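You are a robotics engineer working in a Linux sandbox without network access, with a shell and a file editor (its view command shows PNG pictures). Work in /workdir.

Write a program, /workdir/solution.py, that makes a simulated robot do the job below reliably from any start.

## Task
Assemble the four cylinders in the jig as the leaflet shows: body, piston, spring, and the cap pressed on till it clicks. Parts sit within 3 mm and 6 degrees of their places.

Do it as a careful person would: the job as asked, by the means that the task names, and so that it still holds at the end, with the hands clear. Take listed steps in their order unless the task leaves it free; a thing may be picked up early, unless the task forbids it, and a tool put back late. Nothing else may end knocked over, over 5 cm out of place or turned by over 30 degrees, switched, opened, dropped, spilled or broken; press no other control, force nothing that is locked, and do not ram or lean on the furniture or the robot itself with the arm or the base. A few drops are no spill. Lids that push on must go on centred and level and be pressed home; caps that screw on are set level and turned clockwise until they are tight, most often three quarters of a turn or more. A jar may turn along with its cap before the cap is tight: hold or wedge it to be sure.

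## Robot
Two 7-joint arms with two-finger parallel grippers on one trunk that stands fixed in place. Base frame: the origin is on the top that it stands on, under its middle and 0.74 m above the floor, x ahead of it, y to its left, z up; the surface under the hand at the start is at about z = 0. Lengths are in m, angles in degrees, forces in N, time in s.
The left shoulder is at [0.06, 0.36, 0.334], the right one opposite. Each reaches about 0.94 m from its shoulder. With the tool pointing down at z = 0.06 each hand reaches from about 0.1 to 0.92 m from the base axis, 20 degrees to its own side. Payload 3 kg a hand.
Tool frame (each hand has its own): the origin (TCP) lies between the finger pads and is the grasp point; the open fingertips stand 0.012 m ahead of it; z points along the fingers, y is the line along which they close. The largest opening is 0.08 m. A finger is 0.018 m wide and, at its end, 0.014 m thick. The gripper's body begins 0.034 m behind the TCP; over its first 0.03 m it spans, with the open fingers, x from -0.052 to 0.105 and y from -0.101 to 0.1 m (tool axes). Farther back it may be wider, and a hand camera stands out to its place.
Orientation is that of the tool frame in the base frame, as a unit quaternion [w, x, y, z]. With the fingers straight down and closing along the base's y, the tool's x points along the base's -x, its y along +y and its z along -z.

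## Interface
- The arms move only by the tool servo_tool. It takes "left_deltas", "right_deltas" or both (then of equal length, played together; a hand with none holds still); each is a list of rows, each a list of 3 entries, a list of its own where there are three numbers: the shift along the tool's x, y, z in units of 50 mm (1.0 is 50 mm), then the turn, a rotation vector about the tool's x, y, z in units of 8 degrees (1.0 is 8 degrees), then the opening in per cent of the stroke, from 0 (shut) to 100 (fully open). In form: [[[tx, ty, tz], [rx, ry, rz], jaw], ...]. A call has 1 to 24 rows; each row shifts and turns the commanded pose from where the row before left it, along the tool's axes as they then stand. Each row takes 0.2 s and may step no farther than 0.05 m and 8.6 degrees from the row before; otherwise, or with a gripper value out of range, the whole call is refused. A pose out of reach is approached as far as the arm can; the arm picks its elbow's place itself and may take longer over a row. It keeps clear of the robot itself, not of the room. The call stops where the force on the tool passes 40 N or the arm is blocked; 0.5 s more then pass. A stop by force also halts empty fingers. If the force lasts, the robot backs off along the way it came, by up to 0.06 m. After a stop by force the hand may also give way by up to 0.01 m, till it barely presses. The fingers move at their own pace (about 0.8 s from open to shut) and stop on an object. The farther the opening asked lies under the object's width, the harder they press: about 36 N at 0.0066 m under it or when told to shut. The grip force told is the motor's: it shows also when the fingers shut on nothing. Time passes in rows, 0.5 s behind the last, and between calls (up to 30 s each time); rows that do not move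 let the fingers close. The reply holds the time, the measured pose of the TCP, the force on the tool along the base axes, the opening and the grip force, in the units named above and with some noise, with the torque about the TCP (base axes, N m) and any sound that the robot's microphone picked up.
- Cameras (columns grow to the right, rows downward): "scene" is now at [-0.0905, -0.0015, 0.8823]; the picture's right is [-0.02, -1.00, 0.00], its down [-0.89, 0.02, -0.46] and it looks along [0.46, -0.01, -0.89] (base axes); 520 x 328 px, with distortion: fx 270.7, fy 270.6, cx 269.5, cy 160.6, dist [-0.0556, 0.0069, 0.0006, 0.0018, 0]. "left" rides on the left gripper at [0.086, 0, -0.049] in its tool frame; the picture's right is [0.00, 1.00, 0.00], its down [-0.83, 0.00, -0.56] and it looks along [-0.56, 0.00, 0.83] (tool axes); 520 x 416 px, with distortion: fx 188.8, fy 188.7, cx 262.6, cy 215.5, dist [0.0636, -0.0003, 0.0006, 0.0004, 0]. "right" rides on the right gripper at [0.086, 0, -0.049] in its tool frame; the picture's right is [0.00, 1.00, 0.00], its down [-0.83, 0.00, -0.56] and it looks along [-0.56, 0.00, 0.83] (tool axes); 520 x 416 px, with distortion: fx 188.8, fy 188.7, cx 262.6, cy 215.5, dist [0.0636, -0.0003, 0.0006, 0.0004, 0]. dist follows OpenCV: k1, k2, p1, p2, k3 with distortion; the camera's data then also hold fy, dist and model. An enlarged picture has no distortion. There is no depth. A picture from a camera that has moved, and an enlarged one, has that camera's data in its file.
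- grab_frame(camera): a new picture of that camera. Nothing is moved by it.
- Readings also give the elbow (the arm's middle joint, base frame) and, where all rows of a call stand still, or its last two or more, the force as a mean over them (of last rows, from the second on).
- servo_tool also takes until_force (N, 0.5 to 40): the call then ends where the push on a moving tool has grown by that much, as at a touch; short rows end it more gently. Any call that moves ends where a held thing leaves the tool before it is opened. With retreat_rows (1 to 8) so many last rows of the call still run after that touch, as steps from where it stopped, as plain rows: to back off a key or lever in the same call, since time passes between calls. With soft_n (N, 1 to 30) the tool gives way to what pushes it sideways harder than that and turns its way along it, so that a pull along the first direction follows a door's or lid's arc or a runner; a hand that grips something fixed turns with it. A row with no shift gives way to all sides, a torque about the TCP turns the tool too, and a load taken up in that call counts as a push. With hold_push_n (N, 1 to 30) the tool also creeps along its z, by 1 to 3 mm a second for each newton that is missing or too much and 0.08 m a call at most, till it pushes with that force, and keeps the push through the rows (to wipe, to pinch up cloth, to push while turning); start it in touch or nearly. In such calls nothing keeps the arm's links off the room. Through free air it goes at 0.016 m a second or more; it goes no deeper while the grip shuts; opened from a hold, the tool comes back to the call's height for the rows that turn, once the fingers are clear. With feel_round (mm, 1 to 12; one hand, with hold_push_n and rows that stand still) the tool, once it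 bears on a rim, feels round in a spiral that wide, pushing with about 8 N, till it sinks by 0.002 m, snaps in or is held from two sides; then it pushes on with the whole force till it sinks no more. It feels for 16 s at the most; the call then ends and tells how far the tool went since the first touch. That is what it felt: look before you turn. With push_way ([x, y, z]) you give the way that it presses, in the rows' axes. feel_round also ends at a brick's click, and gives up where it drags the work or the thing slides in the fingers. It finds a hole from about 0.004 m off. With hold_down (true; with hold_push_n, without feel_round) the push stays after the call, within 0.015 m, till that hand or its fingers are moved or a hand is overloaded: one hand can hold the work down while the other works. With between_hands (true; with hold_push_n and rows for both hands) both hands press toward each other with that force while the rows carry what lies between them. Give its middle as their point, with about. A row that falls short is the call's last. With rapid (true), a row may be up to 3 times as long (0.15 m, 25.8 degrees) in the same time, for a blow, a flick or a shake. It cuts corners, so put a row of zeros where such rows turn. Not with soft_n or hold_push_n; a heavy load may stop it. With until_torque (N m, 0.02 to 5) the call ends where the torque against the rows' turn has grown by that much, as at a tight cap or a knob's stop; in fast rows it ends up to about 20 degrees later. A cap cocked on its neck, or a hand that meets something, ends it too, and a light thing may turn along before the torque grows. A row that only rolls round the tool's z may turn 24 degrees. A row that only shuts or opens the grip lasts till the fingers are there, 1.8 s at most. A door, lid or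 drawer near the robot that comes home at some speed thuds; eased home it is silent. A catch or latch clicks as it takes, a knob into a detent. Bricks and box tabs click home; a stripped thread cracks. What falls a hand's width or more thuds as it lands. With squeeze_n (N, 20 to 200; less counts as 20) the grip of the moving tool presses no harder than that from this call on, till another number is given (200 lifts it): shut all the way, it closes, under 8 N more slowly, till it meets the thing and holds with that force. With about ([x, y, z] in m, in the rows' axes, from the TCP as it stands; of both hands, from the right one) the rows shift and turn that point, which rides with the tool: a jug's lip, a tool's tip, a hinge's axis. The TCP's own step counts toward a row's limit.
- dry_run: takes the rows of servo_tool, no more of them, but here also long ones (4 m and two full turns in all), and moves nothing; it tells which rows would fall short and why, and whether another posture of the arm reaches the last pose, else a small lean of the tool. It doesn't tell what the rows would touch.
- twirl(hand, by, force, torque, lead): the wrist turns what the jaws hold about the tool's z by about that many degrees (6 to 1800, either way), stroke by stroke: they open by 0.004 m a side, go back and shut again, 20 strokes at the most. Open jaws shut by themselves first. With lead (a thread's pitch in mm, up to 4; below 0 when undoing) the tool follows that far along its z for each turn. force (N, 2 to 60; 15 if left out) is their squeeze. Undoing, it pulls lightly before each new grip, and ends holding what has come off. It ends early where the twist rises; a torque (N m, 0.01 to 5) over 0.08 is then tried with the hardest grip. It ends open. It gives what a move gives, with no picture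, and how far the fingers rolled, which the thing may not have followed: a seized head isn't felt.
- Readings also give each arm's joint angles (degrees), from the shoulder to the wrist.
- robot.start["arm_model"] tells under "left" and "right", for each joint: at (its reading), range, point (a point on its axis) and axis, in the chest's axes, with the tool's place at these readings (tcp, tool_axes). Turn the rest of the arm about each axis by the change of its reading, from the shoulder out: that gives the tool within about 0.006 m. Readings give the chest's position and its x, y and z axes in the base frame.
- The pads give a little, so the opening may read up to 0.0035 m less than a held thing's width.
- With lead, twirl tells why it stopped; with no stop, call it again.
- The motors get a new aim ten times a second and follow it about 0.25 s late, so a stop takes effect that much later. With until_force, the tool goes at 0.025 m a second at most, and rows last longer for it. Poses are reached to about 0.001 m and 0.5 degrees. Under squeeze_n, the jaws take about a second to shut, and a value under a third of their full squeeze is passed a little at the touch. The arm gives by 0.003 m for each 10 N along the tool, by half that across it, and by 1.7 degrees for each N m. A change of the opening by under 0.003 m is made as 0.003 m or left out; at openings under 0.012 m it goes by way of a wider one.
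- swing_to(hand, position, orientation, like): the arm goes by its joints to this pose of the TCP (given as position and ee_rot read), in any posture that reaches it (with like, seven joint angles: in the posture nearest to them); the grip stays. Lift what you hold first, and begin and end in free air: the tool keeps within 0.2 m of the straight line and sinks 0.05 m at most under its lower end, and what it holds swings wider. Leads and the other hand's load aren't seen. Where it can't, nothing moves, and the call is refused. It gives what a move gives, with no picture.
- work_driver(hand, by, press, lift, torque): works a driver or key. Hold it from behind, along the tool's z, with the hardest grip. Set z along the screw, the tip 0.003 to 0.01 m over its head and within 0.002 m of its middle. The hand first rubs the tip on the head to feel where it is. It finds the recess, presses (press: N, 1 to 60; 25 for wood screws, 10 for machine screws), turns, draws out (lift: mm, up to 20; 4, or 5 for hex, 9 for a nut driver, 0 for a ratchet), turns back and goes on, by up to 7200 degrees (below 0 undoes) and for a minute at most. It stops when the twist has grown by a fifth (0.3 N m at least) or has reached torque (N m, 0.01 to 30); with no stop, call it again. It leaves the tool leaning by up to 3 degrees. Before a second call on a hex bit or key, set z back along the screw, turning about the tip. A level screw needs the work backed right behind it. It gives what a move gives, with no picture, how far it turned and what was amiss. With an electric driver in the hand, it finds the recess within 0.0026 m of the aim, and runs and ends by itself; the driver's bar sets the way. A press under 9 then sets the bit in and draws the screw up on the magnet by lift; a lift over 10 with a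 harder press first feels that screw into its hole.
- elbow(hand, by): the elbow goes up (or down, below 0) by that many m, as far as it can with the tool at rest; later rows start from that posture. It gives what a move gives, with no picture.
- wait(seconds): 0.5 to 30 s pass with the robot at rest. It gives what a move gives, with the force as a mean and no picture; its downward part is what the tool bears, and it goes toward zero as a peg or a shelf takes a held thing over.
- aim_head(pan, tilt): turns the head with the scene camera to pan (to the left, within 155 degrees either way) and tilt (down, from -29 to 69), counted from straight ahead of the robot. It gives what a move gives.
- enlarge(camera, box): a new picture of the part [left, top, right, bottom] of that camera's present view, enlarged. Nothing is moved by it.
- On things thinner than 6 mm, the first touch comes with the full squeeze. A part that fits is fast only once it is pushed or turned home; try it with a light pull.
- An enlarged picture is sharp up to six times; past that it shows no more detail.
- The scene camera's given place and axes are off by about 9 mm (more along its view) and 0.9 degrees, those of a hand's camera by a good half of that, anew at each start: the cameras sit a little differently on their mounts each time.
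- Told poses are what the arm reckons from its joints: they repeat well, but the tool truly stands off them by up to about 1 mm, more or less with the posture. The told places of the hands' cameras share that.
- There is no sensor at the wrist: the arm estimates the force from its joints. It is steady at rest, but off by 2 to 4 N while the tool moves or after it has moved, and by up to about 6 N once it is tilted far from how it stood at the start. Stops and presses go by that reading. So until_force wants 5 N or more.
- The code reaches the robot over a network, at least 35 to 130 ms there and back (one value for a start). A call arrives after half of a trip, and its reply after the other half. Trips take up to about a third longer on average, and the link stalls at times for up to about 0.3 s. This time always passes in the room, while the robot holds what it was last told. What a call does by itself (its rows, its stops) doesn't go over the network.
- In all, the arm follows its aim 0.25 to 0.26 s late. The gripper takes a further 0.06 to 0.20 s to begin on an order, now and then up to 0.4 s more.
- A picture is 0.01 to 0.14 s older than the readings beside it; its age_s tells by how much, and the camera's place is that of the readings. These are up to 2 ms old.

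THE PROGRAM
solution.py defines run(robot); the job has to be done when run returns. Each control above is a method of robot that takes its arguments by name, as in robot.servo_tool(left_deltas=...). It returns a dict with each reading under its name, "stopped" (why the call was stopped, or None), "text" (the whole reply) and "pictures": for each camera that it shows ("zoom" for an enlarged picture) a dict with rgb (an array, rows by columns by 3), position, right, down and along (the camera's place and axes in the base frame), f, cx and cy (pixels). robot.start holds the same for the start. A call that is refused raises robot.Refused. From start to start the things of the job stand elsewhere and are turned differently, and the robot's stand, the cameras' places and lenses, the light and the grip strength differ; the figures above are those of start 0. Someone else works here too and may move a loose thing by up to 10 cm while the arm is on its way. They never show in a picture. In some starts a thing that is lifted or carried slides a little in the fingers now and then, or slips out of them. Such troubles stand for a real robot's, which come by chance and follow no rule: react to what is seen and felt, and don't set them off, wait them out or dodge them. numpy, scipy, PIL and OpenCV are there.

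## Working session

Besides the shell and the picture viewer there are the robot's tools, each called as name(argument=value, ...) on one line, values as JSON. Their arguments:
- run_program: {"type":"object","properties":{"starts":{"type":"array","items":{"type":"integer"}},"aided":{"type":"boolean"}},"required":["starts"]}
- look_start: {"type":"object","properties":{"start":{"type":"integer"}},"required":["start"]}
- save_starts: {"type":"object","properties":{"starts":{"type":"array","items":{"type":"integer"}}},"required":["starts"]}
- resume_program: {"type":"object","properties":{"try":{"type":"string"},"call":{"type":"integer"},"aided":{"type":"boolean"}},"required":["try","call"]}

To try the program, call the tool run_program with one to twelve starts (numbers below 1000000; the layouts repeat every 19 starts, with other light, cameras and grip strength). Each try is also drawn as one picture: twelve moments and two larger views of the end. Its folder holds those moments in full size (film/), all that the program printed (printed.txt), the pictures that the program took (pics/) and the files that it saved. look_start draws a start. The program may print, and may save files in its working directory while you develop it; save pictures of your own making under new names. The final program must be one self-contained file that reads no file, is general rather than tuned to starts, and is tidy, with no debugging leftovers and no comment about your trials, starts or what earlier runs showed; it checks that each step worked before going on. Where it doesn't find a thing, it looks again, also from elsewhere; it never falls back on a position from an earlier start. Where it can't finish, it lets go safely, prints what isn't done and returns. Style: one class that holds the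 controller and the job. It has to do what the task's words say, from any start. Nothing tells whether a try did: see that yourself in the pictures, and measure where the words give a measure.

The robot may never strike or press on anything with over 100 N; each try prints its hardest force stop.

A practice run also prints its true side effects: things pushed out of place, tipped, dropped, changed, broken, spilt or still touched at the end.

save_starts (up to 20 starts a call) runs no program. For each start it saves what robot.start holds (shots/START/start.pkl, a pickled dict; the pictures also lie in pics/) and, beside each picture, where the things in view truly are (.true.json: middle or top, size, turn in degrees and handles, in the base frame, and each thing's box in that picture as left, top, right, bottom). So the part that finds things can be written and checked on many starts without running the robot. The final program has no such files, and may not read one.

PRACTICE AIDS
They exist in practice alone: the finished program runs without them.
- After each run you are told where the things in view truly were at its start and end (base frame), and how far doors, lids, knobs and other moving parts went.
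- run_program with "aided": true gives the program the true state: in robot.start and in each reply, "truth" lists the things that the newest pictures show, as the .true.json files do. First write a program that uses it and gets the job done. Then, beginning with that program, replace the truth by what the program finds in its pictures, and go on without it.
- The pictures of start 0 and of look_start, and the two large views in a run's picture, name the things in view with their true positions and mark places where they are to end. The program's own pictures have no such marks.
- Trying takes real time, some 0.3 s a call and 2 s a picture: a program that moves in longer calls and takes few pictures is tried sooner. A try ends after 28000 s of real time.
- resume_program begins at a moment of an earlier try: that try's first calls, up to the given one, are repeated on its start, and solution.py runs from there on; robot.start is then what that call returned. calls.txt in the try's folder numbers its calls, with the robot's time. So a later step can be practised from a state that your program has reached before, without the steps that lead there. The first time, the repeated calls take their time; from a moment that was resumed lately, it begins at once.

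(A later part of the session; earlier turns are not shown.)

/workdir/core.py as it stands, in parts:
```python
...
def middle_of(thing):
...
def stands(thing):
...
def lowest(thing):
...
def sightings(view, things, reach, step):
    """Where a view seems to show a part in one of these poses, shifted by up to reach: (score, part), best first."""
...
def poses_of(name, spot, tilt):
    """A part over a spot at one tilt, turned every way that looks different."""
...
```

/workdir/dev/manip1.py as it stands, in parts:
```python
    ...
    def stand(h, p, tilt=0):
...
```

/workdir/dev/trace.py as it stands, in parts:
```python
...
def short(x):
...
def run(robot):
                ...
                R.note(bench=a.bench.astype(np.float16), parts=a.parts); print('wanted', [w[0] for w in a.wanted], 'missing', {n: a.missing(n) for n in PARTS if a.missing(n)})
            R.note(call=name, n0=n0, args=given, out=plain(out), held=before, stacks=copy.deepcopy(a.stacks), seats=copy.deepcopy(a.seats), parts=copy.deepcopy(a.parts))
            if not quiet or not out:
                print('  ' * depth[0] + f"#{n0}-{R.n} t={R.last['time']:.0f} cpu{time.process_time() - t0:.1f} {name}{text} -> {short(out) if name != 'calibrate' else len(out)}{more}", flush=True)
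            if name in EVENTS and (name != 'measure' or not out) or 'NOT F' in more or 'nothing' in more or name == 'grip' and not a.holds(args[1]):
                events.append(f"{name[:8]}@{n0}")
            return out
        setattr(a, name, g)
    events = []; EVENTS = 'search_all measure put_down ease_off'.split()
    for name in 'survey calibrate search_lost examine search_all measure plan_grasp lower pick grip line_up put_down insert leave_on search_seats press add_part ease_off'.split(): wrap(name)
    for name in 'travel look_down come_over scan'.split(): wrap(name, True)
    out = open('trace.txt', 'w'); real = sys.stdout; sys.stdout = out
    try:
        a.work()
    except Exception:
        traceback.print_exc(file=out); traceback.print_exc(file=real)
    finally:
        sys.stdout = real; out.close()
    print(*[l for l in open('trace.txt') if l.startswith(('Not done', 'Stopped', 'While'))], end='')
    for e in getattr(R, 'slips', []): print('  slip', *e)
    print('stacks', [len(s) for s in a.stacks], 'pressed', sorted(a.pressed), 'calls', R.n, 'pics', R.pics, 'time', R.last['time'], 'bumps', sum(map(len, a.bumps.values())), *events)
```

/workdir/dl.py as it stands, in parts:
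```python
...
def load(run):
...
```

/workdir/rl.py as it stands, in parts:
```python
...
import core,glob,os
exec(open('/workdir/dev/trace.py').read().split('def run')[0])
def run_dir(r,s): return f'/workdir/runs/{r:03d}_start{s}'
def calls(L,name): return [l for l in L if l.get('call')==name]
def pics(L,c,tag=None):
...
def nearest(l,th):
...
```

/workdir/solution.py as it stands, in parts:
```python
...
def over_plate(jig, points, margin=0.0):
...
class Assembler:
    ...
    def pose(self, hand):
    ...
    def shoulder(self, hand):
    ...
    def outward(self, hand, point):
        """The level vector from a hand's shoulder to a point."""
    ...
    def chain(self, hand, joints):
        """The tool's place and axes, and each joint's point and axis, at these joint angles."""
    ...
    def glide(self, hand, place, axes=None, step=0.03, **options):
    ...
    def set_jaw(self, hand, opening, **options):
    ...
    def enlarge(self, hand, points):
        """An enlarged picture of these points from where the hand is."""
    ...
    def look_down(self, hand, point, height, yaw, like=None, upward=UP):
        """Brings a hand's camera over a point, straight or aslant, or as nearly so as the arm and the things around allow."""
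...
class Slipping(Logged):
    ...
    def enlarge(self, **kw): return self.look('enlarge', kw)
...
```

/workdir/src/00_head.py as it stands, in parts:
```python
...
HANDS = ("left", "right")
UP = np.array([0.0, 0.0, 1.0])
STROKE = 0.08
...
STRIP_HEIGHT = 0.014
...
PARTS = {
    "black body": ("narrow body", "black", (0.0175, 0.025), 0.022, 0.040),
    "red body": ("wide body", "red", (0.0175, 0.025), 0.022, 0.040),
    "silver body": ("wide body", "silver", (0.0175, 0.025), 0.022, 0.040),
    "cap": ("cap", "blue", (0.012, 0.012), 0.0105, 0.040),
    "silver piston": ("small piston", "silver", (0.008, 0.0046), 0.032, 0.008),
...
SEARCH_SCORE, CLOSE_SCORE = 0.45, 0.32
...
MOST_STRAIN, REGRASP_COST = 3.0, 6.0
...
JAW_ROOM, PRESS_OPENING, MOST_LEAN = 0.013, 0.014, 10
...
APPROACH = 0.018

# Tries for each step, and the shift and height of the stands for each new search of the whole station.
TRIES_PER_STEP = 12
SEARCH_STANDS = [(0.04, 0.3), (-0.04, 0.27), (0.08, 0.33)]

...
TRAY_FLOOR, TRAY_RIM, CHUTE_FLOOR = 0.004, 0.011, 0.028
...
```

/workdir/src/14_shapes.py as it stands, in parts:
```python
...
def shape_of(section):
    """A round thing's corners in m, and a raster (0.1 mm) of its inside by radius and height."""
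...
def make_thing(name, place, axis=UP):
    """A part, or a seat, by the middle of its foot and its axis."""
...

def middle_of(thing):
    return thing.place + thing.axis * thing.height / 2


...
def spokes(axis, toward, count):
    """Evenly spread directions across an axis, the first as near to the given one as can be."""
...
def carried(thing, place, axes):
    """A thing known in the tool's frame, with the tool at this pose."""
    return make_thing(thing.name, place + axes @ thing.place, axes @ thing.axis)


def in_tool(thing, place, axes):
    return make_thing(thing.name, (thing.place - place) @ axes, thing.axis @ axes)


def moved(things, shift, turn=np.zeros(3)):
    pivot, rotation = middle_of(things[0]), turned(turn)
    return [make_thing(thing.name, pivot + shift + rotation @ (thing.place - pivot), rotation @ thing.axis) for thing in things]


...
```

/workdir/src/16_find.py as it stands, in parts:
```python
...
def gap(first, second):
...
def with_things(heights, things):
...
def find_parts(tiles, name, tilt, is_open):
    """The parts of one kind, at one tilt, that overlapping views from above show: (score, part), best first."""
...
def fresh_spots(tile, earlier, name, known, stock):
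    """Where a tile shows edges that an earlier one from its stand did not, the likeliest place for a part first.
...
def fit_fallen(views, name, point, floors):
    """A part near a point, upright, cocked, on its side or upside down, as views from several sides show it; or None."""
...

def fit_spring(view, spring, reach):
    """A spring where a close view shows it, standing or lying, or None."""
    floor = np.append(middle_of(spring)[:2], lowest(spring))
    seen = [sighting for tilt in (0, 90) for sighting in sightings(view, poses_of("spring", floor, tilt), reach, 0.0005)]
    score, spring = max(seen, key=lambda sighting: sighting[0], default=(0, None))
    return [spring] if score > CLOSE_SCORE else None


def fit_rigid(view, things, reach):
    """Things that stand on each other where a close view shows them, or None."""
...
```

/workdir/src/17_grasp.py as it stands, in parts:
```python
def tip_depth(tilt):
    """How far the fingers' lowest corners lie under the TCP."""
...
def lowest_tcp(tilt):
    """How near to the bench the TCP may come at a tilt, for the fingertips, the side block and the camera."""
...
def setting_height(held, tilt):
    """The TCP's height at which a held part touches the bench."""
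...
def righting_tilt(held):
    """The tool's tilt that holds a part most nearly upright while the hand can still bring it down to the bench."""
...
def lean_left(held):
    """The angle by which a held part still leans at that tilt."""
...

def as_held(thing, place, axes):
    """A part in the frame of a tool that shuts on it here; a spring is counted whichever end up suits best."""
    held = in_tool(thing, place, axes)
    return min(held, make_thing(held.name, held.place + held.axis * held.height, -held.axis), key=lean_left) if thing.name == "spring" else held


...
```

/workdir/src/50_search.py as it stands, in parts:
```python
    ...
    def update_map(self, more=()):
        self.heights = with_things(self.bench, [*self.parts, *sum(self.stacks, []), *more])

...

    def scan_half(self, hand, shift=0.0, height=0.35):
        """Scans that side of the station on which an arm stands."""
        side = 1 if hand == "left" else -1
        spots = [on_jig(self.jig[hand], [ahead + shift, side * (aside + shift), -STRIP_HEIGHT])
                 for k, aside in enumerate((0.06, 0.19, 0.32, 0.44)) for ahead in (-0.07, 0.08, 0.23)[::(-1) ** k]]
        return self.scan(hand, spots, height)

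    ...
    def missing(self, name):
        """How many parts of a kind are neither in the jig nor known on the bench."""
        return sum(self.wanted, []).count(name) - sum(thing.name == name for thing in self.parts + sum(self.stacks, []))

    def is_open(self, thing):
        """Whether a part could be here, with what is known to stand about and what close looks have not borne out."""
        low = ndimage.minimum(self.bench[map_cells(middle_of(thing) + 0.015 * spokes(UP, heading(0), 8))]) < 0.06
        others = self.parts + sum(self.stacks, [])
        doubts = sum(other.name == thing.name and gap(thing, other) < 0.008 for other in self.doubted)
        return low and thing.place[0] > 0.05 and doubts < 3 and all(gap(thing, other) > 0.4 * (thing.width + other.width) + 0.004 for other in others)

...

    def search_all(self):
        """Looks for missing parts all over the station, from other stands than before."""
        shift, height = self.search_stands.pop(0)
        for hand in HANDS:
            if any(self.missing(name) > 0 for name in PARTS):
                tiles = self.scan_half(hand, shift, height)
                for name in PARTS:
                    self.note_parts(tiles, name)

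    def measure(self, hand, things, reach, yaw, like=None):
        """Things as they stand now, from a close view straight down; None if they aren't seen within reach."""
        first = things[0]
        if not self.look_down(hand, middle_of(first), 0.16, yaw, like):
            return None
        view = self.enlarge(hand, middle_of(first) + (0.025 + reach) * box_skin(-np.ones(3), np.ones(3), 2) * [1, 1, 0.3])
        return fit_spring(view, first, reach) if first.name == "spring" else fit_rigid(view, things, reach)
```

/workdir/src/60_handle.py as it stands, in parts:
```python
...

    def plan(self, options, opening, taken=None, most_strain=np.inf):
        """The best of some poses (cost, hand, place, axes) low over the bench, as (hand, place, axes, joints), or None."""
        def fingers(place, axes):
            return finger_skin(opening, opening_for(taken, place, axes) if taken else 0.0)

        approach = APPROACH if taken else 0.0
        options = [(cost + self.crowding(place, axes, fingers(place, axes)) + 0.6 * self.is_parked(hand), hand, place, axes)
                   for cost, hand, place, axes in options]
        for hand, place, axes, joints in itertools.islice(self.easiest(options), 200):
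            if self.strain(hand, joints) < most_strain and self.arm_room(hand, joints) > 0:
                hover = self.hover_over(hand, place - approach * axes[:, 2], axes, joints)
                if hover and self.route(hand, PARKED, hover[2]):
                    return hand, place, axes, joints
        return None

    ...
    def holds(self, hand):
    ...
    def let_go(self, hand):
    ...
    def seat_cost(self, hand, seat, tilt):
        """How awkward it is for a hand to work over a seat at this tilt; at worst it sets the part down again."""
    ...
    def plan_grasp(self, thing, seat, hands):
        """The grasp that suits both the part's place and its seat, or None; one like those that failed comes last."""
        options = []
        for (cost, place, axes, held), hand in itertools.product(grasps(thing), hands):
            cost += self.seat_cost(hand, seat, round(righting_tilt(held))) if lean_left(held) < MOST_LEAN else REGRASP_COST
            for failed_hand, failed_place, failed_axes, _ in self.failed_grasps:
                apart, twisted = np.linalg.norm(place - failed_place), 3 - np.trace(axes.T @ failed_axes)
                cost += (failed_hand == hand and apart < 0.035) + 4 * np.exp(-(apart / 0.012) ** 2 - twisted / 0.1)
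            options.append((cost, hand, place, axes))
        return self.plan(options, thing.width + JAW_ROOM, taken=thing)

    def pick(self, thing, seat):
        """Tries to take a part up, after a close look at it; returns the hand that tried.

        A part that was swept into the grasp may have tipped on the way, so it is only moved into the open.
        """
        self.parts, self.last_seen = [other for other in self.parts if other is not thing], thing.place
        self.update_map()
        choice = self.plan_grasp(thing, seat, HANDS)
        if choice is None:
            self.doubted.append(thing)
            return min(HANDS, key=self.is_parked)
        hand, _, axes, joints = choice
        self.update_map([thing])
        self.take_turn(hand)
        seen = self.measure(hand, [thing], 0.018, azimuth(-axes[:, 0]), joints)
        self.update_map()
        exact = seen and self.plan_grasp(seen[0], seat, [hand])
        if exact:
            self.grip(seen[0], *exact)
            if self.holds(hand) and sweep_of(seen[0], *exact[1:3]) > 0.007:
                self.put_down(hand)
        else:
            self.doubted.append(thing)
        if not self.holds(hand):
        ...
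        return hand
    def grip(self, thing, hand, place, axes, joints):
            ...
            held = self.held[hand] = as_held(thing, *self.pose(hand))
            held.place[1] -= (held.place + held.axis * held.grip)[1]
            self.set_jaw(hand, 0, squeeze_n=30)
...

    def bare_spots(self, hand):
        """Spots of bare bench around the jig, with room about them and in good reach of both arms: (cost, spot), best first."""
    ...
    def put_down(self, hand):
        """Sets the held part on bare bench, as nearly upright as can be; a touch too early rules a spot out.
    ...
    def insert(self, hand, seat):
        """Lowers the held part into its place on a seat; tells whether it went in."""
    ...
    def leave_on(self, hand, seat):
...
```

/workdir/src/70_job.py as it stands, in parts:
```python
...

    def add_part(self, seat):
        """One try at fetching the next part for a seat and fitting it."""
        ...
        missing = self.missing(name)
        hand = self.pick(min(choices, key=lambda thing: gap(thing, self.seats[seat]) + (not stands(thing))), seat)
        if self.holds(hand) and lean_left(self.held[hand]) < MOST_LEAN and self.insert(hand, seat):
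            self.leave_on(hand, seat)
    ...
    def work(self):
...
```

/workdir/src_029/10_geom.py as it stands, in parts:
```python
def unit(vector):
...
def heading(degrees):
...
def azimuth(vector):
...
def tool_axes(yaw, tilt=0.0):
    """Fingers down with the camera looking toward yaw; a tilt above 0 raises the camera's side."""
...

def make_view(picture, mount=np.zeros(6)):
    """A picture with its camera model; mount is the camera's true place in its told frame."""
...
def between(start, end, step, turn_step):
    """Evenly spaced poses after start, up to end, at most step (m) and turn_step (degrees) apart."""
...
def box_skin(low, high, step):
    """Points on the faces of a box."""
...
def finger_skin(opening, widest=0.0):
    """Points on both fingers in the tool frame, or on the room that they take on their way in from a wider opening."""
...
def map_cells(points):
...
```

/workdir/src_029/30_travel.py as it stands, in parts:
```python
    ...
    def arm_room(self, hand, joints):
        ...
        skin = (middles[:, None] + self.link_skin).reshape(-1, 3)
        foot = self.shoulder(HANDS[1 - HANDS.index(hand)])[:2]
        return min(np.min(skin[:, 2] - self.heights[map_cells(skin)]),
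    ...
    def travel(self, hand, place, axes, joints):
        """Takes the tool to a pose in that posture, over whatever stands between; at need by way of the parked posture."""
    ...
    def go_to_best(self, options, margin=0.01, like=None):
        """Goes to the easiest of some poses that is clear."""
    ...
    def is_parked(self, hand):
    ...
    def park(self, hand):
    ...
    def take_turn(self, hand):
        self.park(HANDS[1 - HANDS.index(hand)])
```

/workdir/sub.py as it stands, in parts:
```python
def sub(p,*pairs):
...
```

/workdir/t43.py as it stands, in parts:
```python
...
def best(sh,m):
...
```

```bash
cd /workdir && cp -r src src_031 && cat sub.py && sed -n 1,32p src/10_geom.py && grep -n "carried\|in_tool\|moved(" src/*.py | cut -c1-60 | wc -l && cat dev/drops.py | head -60
```

```text
def sub(p,*pairs):
    p='/workdir/src/'+p if '/' not in p else p
    s=open(p).read()
    for a,b in pairs:
        assert s.count(a)==1,(p,a,s.count(a)); s=s.replace(a,b)
    open(p,'w').write(s)
def between(p,a,b,new):
    p='/workdir/src/'+p if '/' not in p else p
    s=open(p).read(); i=s.index(a); j=s.index(b,i) if b else len(s)
    open(p,'w').write(s[:i]+new+s[j:])


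def unit(vector):
    return vector / np.maximum(np.linalg.norm(vector, axis=-1, keepdims=True), 1e-12)


def turned(rotvec):
    return cv2.Rodrigues(np.asarray(rotvec, float))[0]


def turn_between(first, second):
    """The rotation vector, in the first's axes, that leads to the second orientation."""
    return Rotation.from_matrix(first.T @ second).as_rotvec()


def wrapped(angle):
    return (angle + np.pi) % (2 * np.pi) - np.pi


def heading(degrees):
    return np.array([np.cos(np.radians(degrees)), np.sin(np.radians(degrees)), 0.0])


def azimuth(vector):
    return np.degrees(np.arctan2(vector[1], vector[0]))


def tool_axes(yaw, tilt=0.0):
    """Fingers down with the camera looking toward yaw; a tilt above 0 raises the camera's side."""
    return turned(UP * np.radians(yaw)) @ np.diag([-1.0, 1.0, -1.0]) @ turned([0, np.radians(tilt), 0])


17


def run(robot):
    R = Logged(robot); a = Assembler(R); R.a = a
    NAMES={'black cylinder body':'black body','red cylinder body':'red body','silver cylinder body':'silver body','small silver piston':'silver piston','large black piston':'black piston','return spring':'spring','blue end cap':'cap'}
    out = open('trace.txt', 'w'); real = sys.stdout; sys.stdout = out; done = []
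    rng = np.random.default_rng(int(abs(robot.start['left_position'][0]) * 1e4))
    def tiled(t): return dict(spot=t.spot, reach=t.reach, stand=t.stand, n=t.n)
    tile = a.tile
    def tile2(*args):
        t = tile(*args); t.n = R.n; return t
    a.tile = tile2
    try:
        a.survey()
        for h in HANDS: R.note(hand=h, mount=a.mount[h], jig=a.jig[h])
        R.note(bench=a.bench.astype(np.float16), parts=a.parts, tiles=[tiled(t) for t in a.tiles], seats=a.seats, stacks=a.stacks)
        todo = list(a.parts); rng.shuffle(todo)
        todo = [t for t in todo if t.name != 'spring'] + [t for t in todo if t.name == 'spring'][:2]; rng.shuffle(todo)
        for thing in todo:
            hand = a.pick(thing, 1)
            if not a.holds(hand): a.held[hand] = None; continue
            jig = a.jig[hand]
            for _ in range(6):
                p = np.array([rng.uniform(0.22, 0.46), np.clip(thing.place[1], jig[1] - 0.17, jig[1] + 0.17) + rng.uniform(-0.14, 0.14), rng.uniform(0.09, 0.13)])
                tilt = rng.choice([10, 30, 50, 70, 85])
                if a.go_to_best([(0, hand, p + UP * more, tool_axes(y, tilt)) for y in range(0, 360, 30) for more in (0, 0.03)]): break
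            if a.holds(hand):
                a.jaw[hand] = 80.; a.glide(hand, a.pose(hand)[0] + heading(rng.uniform(0, 360)) * 0.04 + UP * 0.01, step=0.012)
            a.held[hand] = None; p = a.pose(hand)[0]; known = [middle_of(t) for t in a.parts if t.name == thing.name]
            a.take_turn(hand); a.set_jaw(hand, STROKE)
            if not a.look_down(hand, p * [1, 1, 0], 0.3, 0): continue
            a.frame(hand)
            c = [t for t in R.truth if NAMES.get(t['name']) == thing.name and all(np.linalg.norm(np.array(t['centre']) - b) > 0.008 for b in known)]
            if not c: done.append(f'{thing.name}?'); continue
            t = min(c, key=lambda t: np.linalg.norm(np.array(t['centre'])[:2] - p[:2])); q = np.array(t['centre'])
            done.append(f"{thing.name.split()[-1]}{t['tilt']}")
            olds = sorted(a.tiles, key=lambda o: np.linalg.norm(o.spot - q) + 0.03 * (o.stand[0] != hand))
            hand = olds[0].stand[0]; a.take_turn(hand); a.set_jaw(hand, STROKE); news = []
            for old in [o for o in olds if o.stand[0] == hand][:3]:
                if a.travel(*old.stand): news.append((old.n, tiled(a.tile(hand, old.spot, old.reach))))
            views = []; q0 = q * [1, 1, 0] + UP * 0.012 + heading(rng.uniform(0, 360)) * 0.005; yaw = azimuth(a.outward(hand, q)); t0 = R.last['time']
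            for up in [UP] + [UP + 0.55 * heading(yaw + w) for w in (-100, 0, 100)]:
                if a.look_down(hand, q0, 0.15, yaw, None, up):
                    a.enlarge(hand, q0 + 0.045 * box_skin(-np.ones(3), np.ones(3), 2) * [1, 1, 0.4]); views.append(R.n)
            print('DROP', t, news and [n[0] for n in news], views, R.last['time'] - t0, flush=True)
            R.note(drop=thing.name, truth=t, news=news, views=views, aim=q0, parts=copy.deepcopy(a.parts))
            th = resting(thing.name, q * [1, 1, 0], t['tilt'], 0); th.place += q - middle_of(th)
            a.parts.append(th); a.update_map()
    except Exception:
        traceback.print_exc(file=out); traceback.print_exc(file=real)
    finally:
        sys.stdout = real; out.close()
    print(*done, 'calls', R.n)
```

```bash
cd /workdir && cat > t91.py <<'E'
from rl import *
for r,s in [(31,x) for x in (34,56,101,107,116,117,118,119)]+[(29,x) for x in (100,101,102,103,104,105,106,107)]:
    try: L=load(run_dir(r,s))
    except Exception as e: continue
    out=[]
    for c in calls(L,'measure'):
        th=c['args'][1][0]
        if th.name!='spring': continue
        V=pics(L,c)
        if not V: continue
        v=V[-1]; floor=np.append(middle_of(th)[:2],lowest(th))
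        seen=[x for tilt in (0,90) for x in sightings(v,poses_of('spring',floor,tilt),0.018,0.0005)]
        if not seen: continue
        sc,sp=max(seen,key=lambda x:x[0]); t=nearest(v.l,sp)
        ok=t is not None and np.linalg.norm((t['centre']-middle_of(sp))[:2])<0.005
        out.append(f"{sc:.2f}{'s' if stands(sp) else 'l'}{'' if ok else '!'}")
    print(r,s,*out)
E
python3 t91.py
```

```text
31 34 0.79s 0.82s 0.62s 0.94s 0.98s
31 56 0.97s 0.97s 0.96s 0.96s 0.99s 0.58l 0.71l 0.63l 0.94s 0.95s
31 101 0.86s 0.98s 0.99s
31 107 0.90s 0.95s 0.96s 1.00s 0.99s 0.92s
31 116 0.95s 0.89s 0.86s 0.89s 0.98s 0.97s 0.98s 0.42l 0.25l! 0.32l! 0.52s 0.36l! 0.51s 0.35l! 0.52s 0.35l! 0.48s 0.38l! 0.51s 0.36l! 0.50s 0.35l! 0.50s 0.34l! 0.48s 0.32l! 0.49s 0.34l! 0.48s 0.39l! 0.49s 0.20l!
31 117 0.97s 0.54l 0.96s 0.92s 0.98s 0.73l 0.72l 0.97s 0.98s 0.58l 0.90s 0.97s
31 118 0.93s 0.96s 0.97s 0.91s
31 119 0.97s 0.96s 0.96s 0.97s 0.67l 0.66l 0.71l 0.97s 0.96s 0.57l 0.59l 0.55l 0.63l 0.58l 0.70l 0.62l 0.91s 0.93s
29 100 0.91s 0.90s 0.70l 0.69l 0.53l 0.91s
29 101 0.91s 0.99s 0.96s 0.99s
29 102 0.95s 0.94s 0.95s 0.80s 0.98s 0.63l 0.65l 0.97s
29 103 0.82s 0.86s 0.86s 0.80s
29 104 0.97s 0.96s 0.88s 0.89s 0.93s
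29 105 0.96s 0.98s 0.98s 0.91s 0.61l 0.95s
29 106 0.96s 0.93s 0.59s 0.95s 0.97s 0.96s
29 107 0.30s 0.96s 0.67s 0.98s 0.97s 0.93s 0.98s 0.95s 0.95s 0.98s 0.96s 0.94s 0.97s 0.98s 0.98s 0.97s
```

```bash
cd /workdir && python3 - <<'E'
from sub import *
sub('10_geom.py',('''def make_view(picture''','''def axes_from(z, y):
    """Axes with this z, and with their y as near to the given one as can be."""
    x = unit(np.cross(y, z))
    return np.c_[x, np.cross(z, x), z]


def other_hand(hand):
    return HANDS[1 - HANDS.index(hand)]


def make_view(picture'''))
sub('14_shapes.py',('''def middle_of(thing):''','''def altered(thing, **changes):
    return SimpleNamespace(**vars(thing) | changes)


def middle_of(thing):'''),
('''    return make_thing(thing.name, place + axes @ thing.place, axes @ thing.axis)''','''    return altered(thing, place=place + axes @ thing.place, axis=axes @ thing.axis)'''),
('''    return make_thing(thing.name, (thing.place - place) @ axes, thing.axis @ axes)''','''    return altered(thing, place=(thing.place - place) @ axes, axis=thing.axis @ axes)'''),
('''[make_thing(thing.name, pivot + shift + rotation @ (thing.place - pivot), rotation @ thing.axis) for thing in things]''',
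 '''[carried(thing, pivot + shift - rotation @ pivot, rotation) for thing in things]'''))
between('17_grasp.py','def as_held',None,'''def is_reversed(held):
    """Whether a body or a cap is held with its top away from the hand."""
    return held.width > 0.03 and held.axis[2] > 0.7


def handles(thing):
    """A part with its usual grip, and a toppled piston also with a grip on its head."""
    by_head = altered(thing, grip=0.0023, width=2 * shape_of(thing.section)[0][:, 0].max())
    return [thing] + [by_head] * ("piston" in thing.name and not stands(thing))


def grip_point(thing):
    return thing.place + thing.axis * thing.grip


def handle_at(thing, place):
    return min(handles(thing), key=lambda handle: np.linalg.norm(grip_point(handle) - place))


def as_held(thing, place, axes):
    """A part in the frame of a tool that shuts on it here; a spring is counted whichever end up suits best."""
    held = in_tool(thing, place, axes)
    ends = [held] + [altered(held, place=held.place + held.axis * held.height, axis=-held.axis)] * (thing.name == "spring")
    return min(ends, key=lean_left)


def sweep_of(thing, place, axes):
    """How far a finger pushes a part along when the tool shuts on it at this pose."""
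    return abs((grip_point(thing) - place) @ axes[:, 1])


def opening_for(thing, place, axes):
    return round(thing.width + JAW_ROOM + 2 * sweep_of(thing, place, axes), 3)


def righting_cost(held):
    """How much is left to do, and how far the part has to fall, before it stands upright."""
    tilt = righting_tilt(held)
    fall = max(lowest_tcp(tilt) - setting_height(held, tilt), 0)
    return 9 if is_reversed(held) else np.interp(lean_left(held), (22, 54, 100, 180), (0, 8, 9, 20)) + 600 * fall


def grasps(thing):
    """Tool poses that take a part: (cost, place, axes, part as held).

    One that can't right it may still move it into the open. Out of a corner, one finger sweeps a spring to the middle.
    """
    grip, is_spring = grip_point(thing), thing.name == "spring"
    tips = max(grip[2] - 0.006, lowest(thing) + 0.0015)
    nudges = [(0, 0, 0), (0, 0, 0.004), (-0.003, 0, 0), (0.003, 0, 0)] + [(-0.007, 0, 0), (0.007, 0, 0)] * (not stands(thing))
    sweeps = [(0.007, aside, 0) for aside in (-0.026, -0.014, 0, 0.014, 0.026) if is_spring]
    for turn, tilt, (shift, aside, lift) in [*itertools.product(range(0, 360, 15), (0, -10, -20, 15, 30, 42), nudges),
                                             *itertools.product(range(0, 360, 5), [42], sweeps)]:
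        yaw = azimuth(thing.axis) + turn
        place, axes = np.append(grip[:2], tips + tip_depth(tilt) + lift) + heading(yaw) * shift, tool_axes(yaw, tilt)
        askew, off_middle = abs(axes[:, 1] @ thing.axis), abs((grip - place) @ axes[:, 0])
        if (askew < 0.3 or is_spring) and off_middle < 0.0088:
            held = as_held(thing, place, axes)
            cost = abs(tilt) / 30 + righting_cost(held) + (3 if is_spring else 10) * askew * (askew < 0.99)
            cost += 250 * abs(shift) + (250 if stands(thing) else 600) * lift + 30 * np.sqrt(abs(aside))
            yield cost, place + axes[:, 1] * aside, axes, held
''')
sub('16_find.py',('''def fit_spring(view, spring, reach):
    """A spring where a close view shows it, standing or lying, or None."""
    floor = np.append(middle_of(spring)[:2], lowest(spring))
    seen = [sighting for tilt in (0, 90) for sighting in sightings(view, poses_of("spring", floor, tilt), reach, 0.0005)]
    score, spring = max(seen, key=lambda sighting: sighting[0], default=(0, None))
    return [spring] if score > CLOSE_SCORE else None
''','''def springs_seen(view, spring, reach):
    """The springs that a close view shows near this one, standing or lying: (score, spring), best first."""
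    floor = np.append(middle_of(spring)[:2], lowest(spring))
    seen = [sighting for tilt in (0, 90) for sighting in sightings(view, poses_of("spring", floor, tilt), reach, 0.0005)]
    return sorted(seen, key=lambda sighting: -sighting[0])
'''))
between('50_search.py','    def is_open','    def search_all','''    def known(self):
        return self.parts + sum(self.stacks, [])

    def is_new(self, thing):
        """Whether a sighting is of no known part, and not one that close looks have failed to bear out."""
        doubts = sum(other.name == thing.name and gap(thing, other) < 0.008 for other in self.doubted)
        alike = [other for other in self.known() if other.colour == thing.colour or thing.name == "spring"]
        return doubts < 3 and all(gap(thing, other) > 0.009 for other in alike)

    def is_open(self, thing):
        """Whether a part could stand here, with what is known to stand about."""
        low = ndimage.minimum(self.bench[map_cells(middle_of(thing) + 0.015 * spokes(UP, heading(0), 8))]) < 0.06
        free = all(gap(thing, other) > 0.4 * (thing.width + other.width) + 0.004 for other in self.known())
        return low and free and thing.place[0] > 0.05 and self.is_new(thing)

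    def floor_at(self, point):
        """The height of the bench, or of the tray, the jig or the fitted body, under a point."""
        for body in (stack[0] for stack in self.stacks if stack):
            if np.linalg.norm((body.place - point)[:2]) < body.width / 2:
                return body.place[2] + body.height
        if over_plate(self.jig["left"], point):
            return STRIP_HEIGHT
        return min(self.bench[map_cells(point + 0.006 * spokes(UP, heading(0), 8))].min(), TRAY_FLOOR)

    def note(self, thing):
        """Lists a part; a spring, whose height the views don't tell, is set on what is under it."""
        if thing.name == "spring":
            thing.place += UP * (self.floor_at(middle_of(thing)) - lowest(thing))
        self.parts.append(thing)
        self.update_map()

    def note_parts(self, tiles, name):
        """Lists the missing parts of a kind that these views show standing; springs may also lie."""
        for tilt in (0, 90) if name == "spring" else [0]:
            if self.missing(name) > 0:
                for _, thing in find_parts(tiles, name, tilt, self.is_open)[:self.missing(name)]:
                    self.note(thing)

    def examine(self, hand, name, point):
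        """Lists a part if close views show one near a point, however it stands or lies there."""
        yaw, around = azimuth(self.outward(hand, point)), point + 0.048 * box_skin(-np.ones(3), np.ones(3), 2) * [1, 1, 0.4]
        if name == "spring":
            guess = make_thing(name, np.append(point[:2], self.floor_at(point)))
            thing, = self.measure(hand, [guess], 0.018, yaw, least=SEARCH_SCORE) or [None]
        else:
            views = [self.enlarge(hand, around) for upward in [UP] + [UP + 0.55 * heading(yaw + way) for way in (-100, 0, 100)]
                     if self.look_down(hand, point, 0.15, yaw, upward=upward)]
            highest = np.clip(self.heights[map_cells(point + 0.02 * spokes(UP, heading(0), 8))].max(), 0.016, 0.06)
            thing = views and fit_fallen(views, name, point, np.arange(0.002, highest + 0.004, 0.007))
        if thing and self.is_new(thing):
            self.note(thing)

    def search_lost(self, name, point):
        """Looks for one missing part: at what has changed since the survey, nearest first, and last on the seats."""
        missing, tiles, examined = self.missing(name), list(self.tiles), []
        stock = [thing for thing in self.stock if thing.name == name]
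        while tiles and 0 < missing == self.missing(name):
            earlier = tiles.pop(np.argmin([np.linalg.norm(tile.spot - point) + 0.07 * self.is_parked(tile.stand[0]) for tile in tiles]))
            hand = earlier.stand[0]
            self.take_turn(hand)
            self.set_jaw(hand, STROKE)
            if self.travel(*earlier.stand):
                tile = self.tile(hand, earlier.spot, earlier.reach)
                for spot in fresh_spots(tile, earlier, name, self.known(), stock)[:3]:
                    if self.missing(name) == missing and sum(np.linalg.norm(spot - other) < 0.02 for other in examined) < 2:
                        examined.append(spot)
                        self.examine(hand, name, spot)
        for seat in sorted(self.seats, key=lambda seat: np.linalg.norm(seat.place - point)):
            if 0 < missing == self.missing(name):
                self.examine(hand, name, seat.place + UP * 0.02)

''')
between('50_search.py','    def measure',None,'''    def measure(self, hand, things, reach, yaw, like=None, least=CLOSE_SCORE):
        """Things as they stand now, from a close view straight down; None if they aren't seen within reach."""
        first = things[0]
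        if not self.look_down(hand, middle_of(first), 0.16, yaw, like):
            return None
        view = self.enlarge(hand, middle_of(first) + (0.025 + reach) * box_skin(-np.ones(3), np.ones(3), 2) * [1, 1, 0.3])
        if first.name != "spring":
            return fit_rigid(view, things, reach)
        return [spring for score, spring in springs_seen(view, first, reach) if score > least and self.is_new(spring)][:1] or None
''')
sub('50_search.py',('''with_things(self.bench, [*self.parts, *sum(self.stacks, []), *more])''','''with_things(self.bench, [*self.known(), *more])'''),
('''for thing in self.parts + sum(self.stacks, []))''','''for thing in self.known())'''),
('''    def scan_half(self, hand, shift=0.0, height=0.35):''','''    def scan_half(self, hand, shift=(0.0, 0.0), height=0.35):'''),
('''[ahead + shift, side * (aside + shift), -STRIP_HEIGHT]''','''[ahead + shift[0], side * (aside + shift[1]), -STRIP_HEIGHT]'''))
sub('00_head.py',('''SEARCH_STANDS = [(0.04, 0.3), (-0.04, 0.27), (0.08, 0.33)]''','''SEARCH_STANDS = [((0.04, 0.04), 0.3), ((0.15, 0.0), 0.33), ((-0.04, -0.04), 0.27), ((0.12, 0.1), 0.33)]'''),
('''the shift and height of the stands''','''the shift (ahead, aside) and height of the stands'''))
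sub('30_travel.py',('''self.shoulder(HANDS[1 - HANDS.index(hand)])''','''self.shoulder(other_hand(hand))'''),('''self.park(HANDS[1 - HANDS.index(hand)])''','''self.park(other_hand(hand))'''))
sub('60_handle.py',('''    def plan(self, options, opening, taken=None, most_strain=np.inf):
        """The best of some poses (cost, hand, place, axes) low over the bench, as (hand, place, axes, joints), or None."""
        def fingers(place, axes):
            return finger_skin(opening, opening_for(taken, place, axes) if taken else 0.0)

        approach = APPROACH if taken else 0.0
''','''    def plan(self, options, opening=None, taken=None, most_strain=np.inf):
        """The best of some poses (cost, hand, place, axes) low over the bench, as (hand, place, axes, joints), or None.

        The fingers have the given opening, or else the one for the part that is to be taken.
        """
        def fingers(place, axes):
            handle = taken and handle_at(taken, place)
            return finger_skin(handle.width + JAW_ROOM, opening_for(handle, place, axes)) if taken else finger_skin(opening)

        approach = APPROACH if taken else 0.0
'''),
('''        for (cost, place, axes, held), hand in itertools.product(grasps(thing), hands):
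            cost += self.seat_cost(hand, seat, round(righting_tilt(held))) if lean_left(held) < MOST_LEAN else REGRASP_COST
''','''        for (cost, place, axes, held), hand in itertools.product(itertools.chain(*map(grasps, handles(thing))), hands):
            cost += self.seat_cost(hand, seat, round(righting_tilt(held))) if can_fit(held) else REGRASP_COST
'''),
('''        return self.plan(options, thing.width + JAW_ROOM, taken=thing)''','''        return self.plan(options, taken=thing)'''),
('''            self.grip(seen[0], *exact)
            if self.holds(hand) and sweep_of(seen[0], *exact[1:3]) > 0.007:''','''            handle = handle_at(seen[0], exact[1])
            self.grip(handle, *exact)
            if self.holds(hand) and sweep_of(handle, *exact[1:3]) > 0.007:'''),
('''            held.place[1] -= (held.place + held.axis * held.grip)[1]''','''            held.place[1] -= grip_point(held)[1]'''),
('''    def bare_spots(self, hand):''','''    def back_away(self, hand, by):
        place, axes = self.pose(hand)
        self.glide(hand, place - by * axes[:, 2], step=0.015)

    def pass_over(self, giver):
        """Turns a part over by handing it to the other hand, the two facing each other; returns the hand that has it."""
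        taker, held = other_hand(giver), self.held[giver]
        top = unit(self.shoulder(taker) - self.shoulder(giver))
        turns = [axes_from(top, across) @ axes_from(held.axis, [0, 1, 0]).T for across in spokes(top, UP, 8)]
        options = [(10 * spot[2], giver, spot - axes @ held.place, axes) for spot in np.array(PASSING_SPOTS) for axes in turns]
        if not self.go_to_best(options, 0.06) or not self.holds(giver):
            return giver
        place, axes = self.pose(giver)
        thing = carried(held, place, axes)
        meeting = grip_point(thing) + 0.006 * thing.axis
        self.set_jaw(taker, held.width + 2 * JAW_ROOM)
        if self.go_to_best([(0, taker, meeting + 0.1 * thing.axis, axes_from(-thing.axis, way * axes[:, 0])) for way in (1, -1)]):
            if self.glide(taker, meeting + 0.03 * thing.axis, step=0.015) and self.glide(taker, meeting, step=0.005, until_force=10):
                self.held[taker] = in_tool(thing, *self.pose(taker))
                self.set_jaw(taker, 0, squeeze_n=30)
        keeper = taker if self.holds(taker) else giver
        self.let_go(other_hand(keeper))
        self.back_away(other_hand(keeper), 0.1)
        self.take_turn(keeper)
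        return keeper

    def bare_spots(self, hand):'''))
sub('17_grasp.py',('''def is_reversed''','''def can_fit(held):
    """Whether a part can go to its seat as it is held."""
    return lean_left(held) < MOST_LEAN and held.grip == PARTS[held.name][3]


def is_reversed'''))
sub('00_head.py',('''# Tries for each step''','''# Where one hand may pass a part to the other.
PASSING_SPOTS = [(0.45, 0, 0.22), (0.4, 0, 0.3), (0.4, 0, 0.4)]

# Tries for each step'''))
sub('70_job.py',('''        hand = self.pick(min(choices, key=lambda thing: gap(thing, self.seats[seat]) + (not stands(thing))), seat)
        if self.holds(hand) and lean_left(self.held[hand]) < MOST_LEAN and self.insert(hand, seat):''','''        hand = self.pick(min(choices, key=lambda thing: self.rank(thing, seat)), seat)
        if self.holds(hand) and is_reversed(self.held[hand]):
            hand = self.pass_over(hand)
        if self.holds(hand) and can_fit(self.held[hand]) and self.insert(hand, seat):'''),
('''    def add_part(self, seat):''','''    def rank(self, thing, seat):
        """The order in which parts are taken: what has fallen on the jig, then what stands, the nearest first."""
        return not over_plate(self.jig["left"], middle_of(thing)), not stands(thing), gap(thing, self.seats[seat])

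    def add_part(self, seat):'''))
E
sed -i "s/for name in 'survey calibrate search_lost/for name in 'pass_over survey calibrate search_lost/; s/EVENTS = 'search_all measure put_down ease_off'/EVENTS = 'search_all measure put_down ease_off pass_over'/" dev/trace.py
cat > dev/flip.py <<'E'


def flip_some(a, R):
    """Turns a cap and a body upside down (by a handover from the foot's side), then fits bodies and caps' stand-ins."""
    for name in FLIP:
        thing = next(t for t in a.parts if name in t.name and stands(t))
        hand = a.pick(thing, 1)
        if not a.holds(hand): continue
        h = a.held[hand]; true = h
        a.held[hand] = altered(h, place=h.place + h.axis * h.height, axis=-h.axis, grip=h.height - 0.003)
        hand = a.pass_over(hand)
        a.put_down(hand); a.search_lost(thing.name, a.last_seen)
        thing = a.parts[-1]; print('NOW', short(thing))
        hand = a.pick(thing, 1)
        if a.holds(hand) and is_reversed(a.held[hand]): hand = a.pass_over(hand)
        if 'body' in name:
            seat = next(k for k in range(4) if a.wanted[k][0] == thing.name and not a.stacks[k])
            if a.insert(hand, seat): a.leave_on(hand, seat); continue
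        a.put_down(hand); a.search_lost(thing.name, a.last_seen); print('NOW', short(a.parts[-1]))
FLIP = ['cap', 'body']
E
python3 - <<'E'
s=open('/workdir/dev/trace.py').read()
s=s.replace("        a.work()\n","        if 'flip_some' in globals(): a.assemble = lambda: flip_some(a, R)\n        a.work()\n") if 'flip_some' not in s else s
open('/workdir/dev/trace.py','w').write(s)
E
./build.sh trace && cat dev/flip.py >> solution.py && python3 -m py_compile solution.py && grep -n "fit_spring" *.py | head
```

```text
(no output)
```

run_program(starts=[118,107], aided=true)

```text
start 118: the program crashed; ended at 476 s after 286 calls; force stops 0; side effects: none; picture: runs/032_start118/film.png
truly, at the start (base frame, m): black cylinder body middle [0.368, 0.23, 0.041], turned -90.0 degrees; small silver piston middle [0.346, -0.186, 0.024], turned -85.0 degrees; red cylinder body middle [0.361, 0.339, 0.017], turned -108.0 degrees; large black piston middle [0.227, -0.196, 0.024], turned -85.0 degrees; return spring middle [0.506, 0.133, 0.007], turned 158.0 degrees; silver cylinder body middle [0.223, 0.382, 0.017], turned -108.0 degrees; large black piston middle [0.406, -0.181, 0.024], turned -85.0 degrees; black cylinder body middle [0.292, 0.36, 0.017], turned -108.0 degrees; small silver piston middle [0.287, -0.191, 0.024], turned -85.0 degrees; return spring middle [0.446, -0.216, 0.017], turned -48.0 degrees; blue end cap middle [0.286, -0.318, 0.01], turned -101.0 degrees; blue end cap middle [0.352, -0.331, 0.01], turned -101.0 degrees; blue end cap middle [0.419, -0.344, 0.01], turned -101.0 degrees; blue end cap middle [0.486, -0.357, 0.01], turned -101.0 degrees; leaflet middle [0.647, -0.027, 0.133], turned -91.0 degrees; pressure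 gauge middle [0.473, 0.487, 0.027], turned -90.0 degrees
truly, at the end (base frame, m): black cylinder body middle [0.299, 0.132, 0.027], turned -180.0 degrees; small silver piston middle [0.346, -0.186, 0.024], turned -85.0 degrees; return spring middle [0.13, 0.063, 0.007], turned 23.0 degrees; red cylinder body middle [0.361, 0.339, 0.017], turned -108.0 degrees; large black piston middle [0.227, -0.196, 0.024], turned -85.0 degrees; return spring middle [0.506, 0.133, 0.007], turned 158.0 degrees; silver cylinder body middle [0.223, 0.382, 0.017], turned -108.0 degrees; large black piston middle [0.406, -0.181, 0.024], turned -85.0 degrees; return spring middle [0.156, 0.135, 0.007], turned 175.0 degrees; black cylinder body middle [0.292, 0.36, 0.017], turned -108.0 degrees; small silver piston middle [0.287, -0.191, 0.024], turned -85.0 degrees; blue end cap middle [0.286, -0.318, 0.01], turned -101.0 degrees; blue end cap middle [0.482, -0.1, 0.006], turned 51.0 degrees; blue end cap middle [0.419, -0.344, 0.01], turned -101.0 degrees; blue end cap middle [0.486, -0.357, 0.01], turned -101.0 degrees
Not done: cylinder 1 from the left lacks silver piston, spring, cap.
 Not done: cylinder 2 from the left lacks red body, black piston, spring, cap.
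 Not done: cylinder 3 from the left lacks silver body, black piston, spring, cap.
 Not done: cylinder 4 from the left lacks black body, silver piston, spring, cap.
Traceback (most recent call last):
  File "solution.py", line 2020, in run
    for e in getattr(R, 'slips', []): print('  slip', *e)
             ~~~~~~~^^^^^^^^^^^^^^^^
TypeError: 'function' object is not iterable

start 107: the program crashed; ended at 469 s after 281 calls; force stops 0; side effects: none; picture: runs/032_start107/film.png
truly, at the start (base frame, m): black cylinder body middle [0.368, 0.08, 0.041], turned -90.0 degrees; return spring middle [0.488, -0.178, 0.007], turned -169.0 degrees; red cylinder body middle [0.387, 0.221, 0.017], turned -73.0 degrees; large black piston middle [0.277, -0.322, 0.024], turned -83.0 degrees; silver cylinder body middle [0.249, 0.179, 0.017], turned -73.0 degrees; large black piston middle [0.456, -0.3, 0.024], turned -83.0 degrees; black cylinder body middle [0.318, 0.2, 0.017], turned -73.0 degrees; return spring middle [0.479, -0.103, 0.007], turned -103.0 degrees; blue end cap middle [0.279, -0.528, 0.01], turned -68.0 degrees; blue end cap middle [0.342, -0.502, 0.01], turned -68.0 degrees; blue end cap middle [0.405, -0.476, 0.01], turned -68.0 degrees; leaflet middle [0.642, -0.18, 0.133], turned -90.0 degrees; pressure gauge middle [0.473, 0.337, 0.027], turned -90.0 degrees; green air coupling middle [0.473, 0.393, 0.027], turned -90.0 degrees; long green tray middle [0.366, -0.311, 0.005], turned -83.0 degrees; fittings holder middle [0.473, 0.385, 0.009], turned -90.0 degrees
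truly, at the end (base frame, m): black cylinder body middle [0.368, 0.08, 0.041], turned -90.0 degrees; small silver piston middle [0.396, -0.308, 0.024], turned -83.0 degrees; return spring middle [0.488, -0.178, 0.007], turned -169.0 degrees; red cylinder body middle [0.387, 0.221, 0.017], turned -73.0 degrees; large black piston middle [0.277, -0.322, 0.024], turned -83.0 degrees; return spring middle [0.281, 0.044, 0.007], turned 155.0 degrees; silver cylinder body middle [0.249, 0.179, 0.017], turned -73.0 degrees; large black piston middle [0.456, -0.3, 0.024], turned -83.0 degrees; return spring middle [0.171, 0.092, 0.007], turned 87.0 degrees; black cylinder body middle [0.298, -0.017, 0.027], turned 179.0 degrees; small silver piston middle [0.337, -0.315, 0.024], turned -83.0 degrees; return spring middle [0.479, -0.103, 0.007], turned -103.0 degrees; blue end cap middle [0.216, -0.554, 0.01], turned -68.0 degrees; blue end cap middle [0.279, -0.528, 0.01], turned -68.0 degrees; blue end cap middle [0.501, 0.219, 0.006], turned -162.0 degrees; blue end cap middle [0.405, -0.476, 0.01], turned -68.0 degrees
Not done: cylinder 1 from the left lacks silver piston, spring, cap.
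 Not done: cylinder 2 from the left lacks red body, black piston, spring, cap.
 Not done: cylinder 3 from the left lacks silver body, black piston, spring, cap.
 Not done: cylinder 4 from the left lacks black body, silver piston, spring, cap.
Traceback (most recent call last):
  File "solution.py", line 2020, in run
    for e in getattr(R, 'slips', []): print('  slip', *e)
             ~~~~~~~^^^^^^^^^^^^^^^^
TypeError: 'function' object is not iterable
```

```bash
cd /workdir && sed -i "s/getattr(R, 'slips', \[\])/vars(R).get('slips', [])/" dev/trace.py; ./tr.sh 32 118 110 400 220; grep -n "changed by\|REFUSED" runs/032_start118/trace.txt | cut -c1-140 | tail -8; ./tr.sh 32 107 110 400 160 | grep "pass_over\|NOW\|False\|servo"
```

```text
#117-118 ease_off[right] -> None
#123-126 measure left -> [<cap [351, -329, 4.7] UP>] | off truth [-0.7, 1.2, 0.7] tilt 0
#126-132 grip[ left, [351, -329, 21], R(yaw -60 tilt 0)] held <cap [-0.5, -0.0, 17] ax[-0.0, 0.0, -1.0]> holds True
#132-145 pass_over[left] -> right
#145-152 put_down[right] held <cap [0.1, -1.0, 15] ax[-0.0, -0.0, -1.0]> tilt -0 lean 0 at [480, -99, 14]
#155-163 examine[right, cap, [480, -103, 15]] <cap [479, -100, 11] ax[0.01, -0.02, -1.0]> | off truth [0.6, -0.3, -0.3] tilt 180
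#152-163 search_lost[cap, [480, -99, 14]] found
#163-165 measure right -> [<cap [480, -100, 11] ax[0.01, -0.02, -1.0]>] | off truth [1.0, -0.4, -0.3] tilt 180
#165-171 grip[ right, [480, -100, 12], R(yaw -23 tilt 0)] held <cap [0.6, 0.1, 0.9] ax[-0.01, -0.01, 1.0]> holds True
#171-184 pass_over[right] -> left
#184-191 put_down[left] held <cap [-0.7, -0.3, 15] ax[0.0, -0.0, -1.0]> tilt 0 lean 0 at [480, -100, 16]
#197-206 examine[right, cap, [484, -103, 15]] <cap [481, -100, -0.3] UP> | off truth [-0.1, -0.5, -0.3] tilt 0
#191-206 search_lost[cap, [480, -100, 16]] found
#206-208 measure right -> [<black body [368, 230, 27] UP>] | off truth [0.7, 0.1, -0.8] tilt 0
#208-214 grip[ right, [368, 230, 55], R(yaw 45 tilt 0)] held <black body [0.2, -0.0, 27] ax[-0.0, 0.0, -1.0]> holds True
#214-227 pass_over[right] -> left
#227-236 put_down[left] held <black body [-0.2, -0.3, 27] ax[-0.0, 0.0, -1.0]> tilt -0 lean 0 at [500, 39, 28]
#239-247 examine[left, black body, [501, 39, 15]] <black body [500, 40, 23] ax[0.01, -0.0, -1.0]> | off truth [-0.1, 0.2, -2.1] tilt 180
#236-247 search_lost[black body, [500, 39, 28]] found
#247-251 measure left -> [<black body [501, 40, 23] ax[0.0, -0.0, -1.0]>] | off truth [0.0, 0.4, -2.1] tilt 180
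#251-257 grip[ left, [501, 40, 11], R(yaw -15 tilt 0)] held <black body [0.5, 0.1, -11] ax[-0.01, -0.0, 1.0]> holds True
#257-271 pass_over[left] -> right
#271-280 insert[right, 0] -> True
25:  #189 servo_tool t=294.0 left p=[0.4803, -0.1, 0.0168] F=[-1.5, -0.1, 1.4] op=0.0389/27.9 q=[ 46.  42.   1. 108.  -2.  30.  19.] stop=st
38:  #229 swing_to REFUSED it found no way there; nothing moved
39:  #234 servo_tool t=381.6 left p=[0.5002, 0.0393, 0.0282] F=[-0.5, -1.7, 1.1] op=0.0385/27.3 q=[ 35.  32.   1. 126.  -1.  22.  36.] stop=
#122-135 pass_over[right] -> left
#163-175 pass_over[left] -> right
#205-219 pass_over[left] -> right
#252-266 pass_over[left] -> right
```

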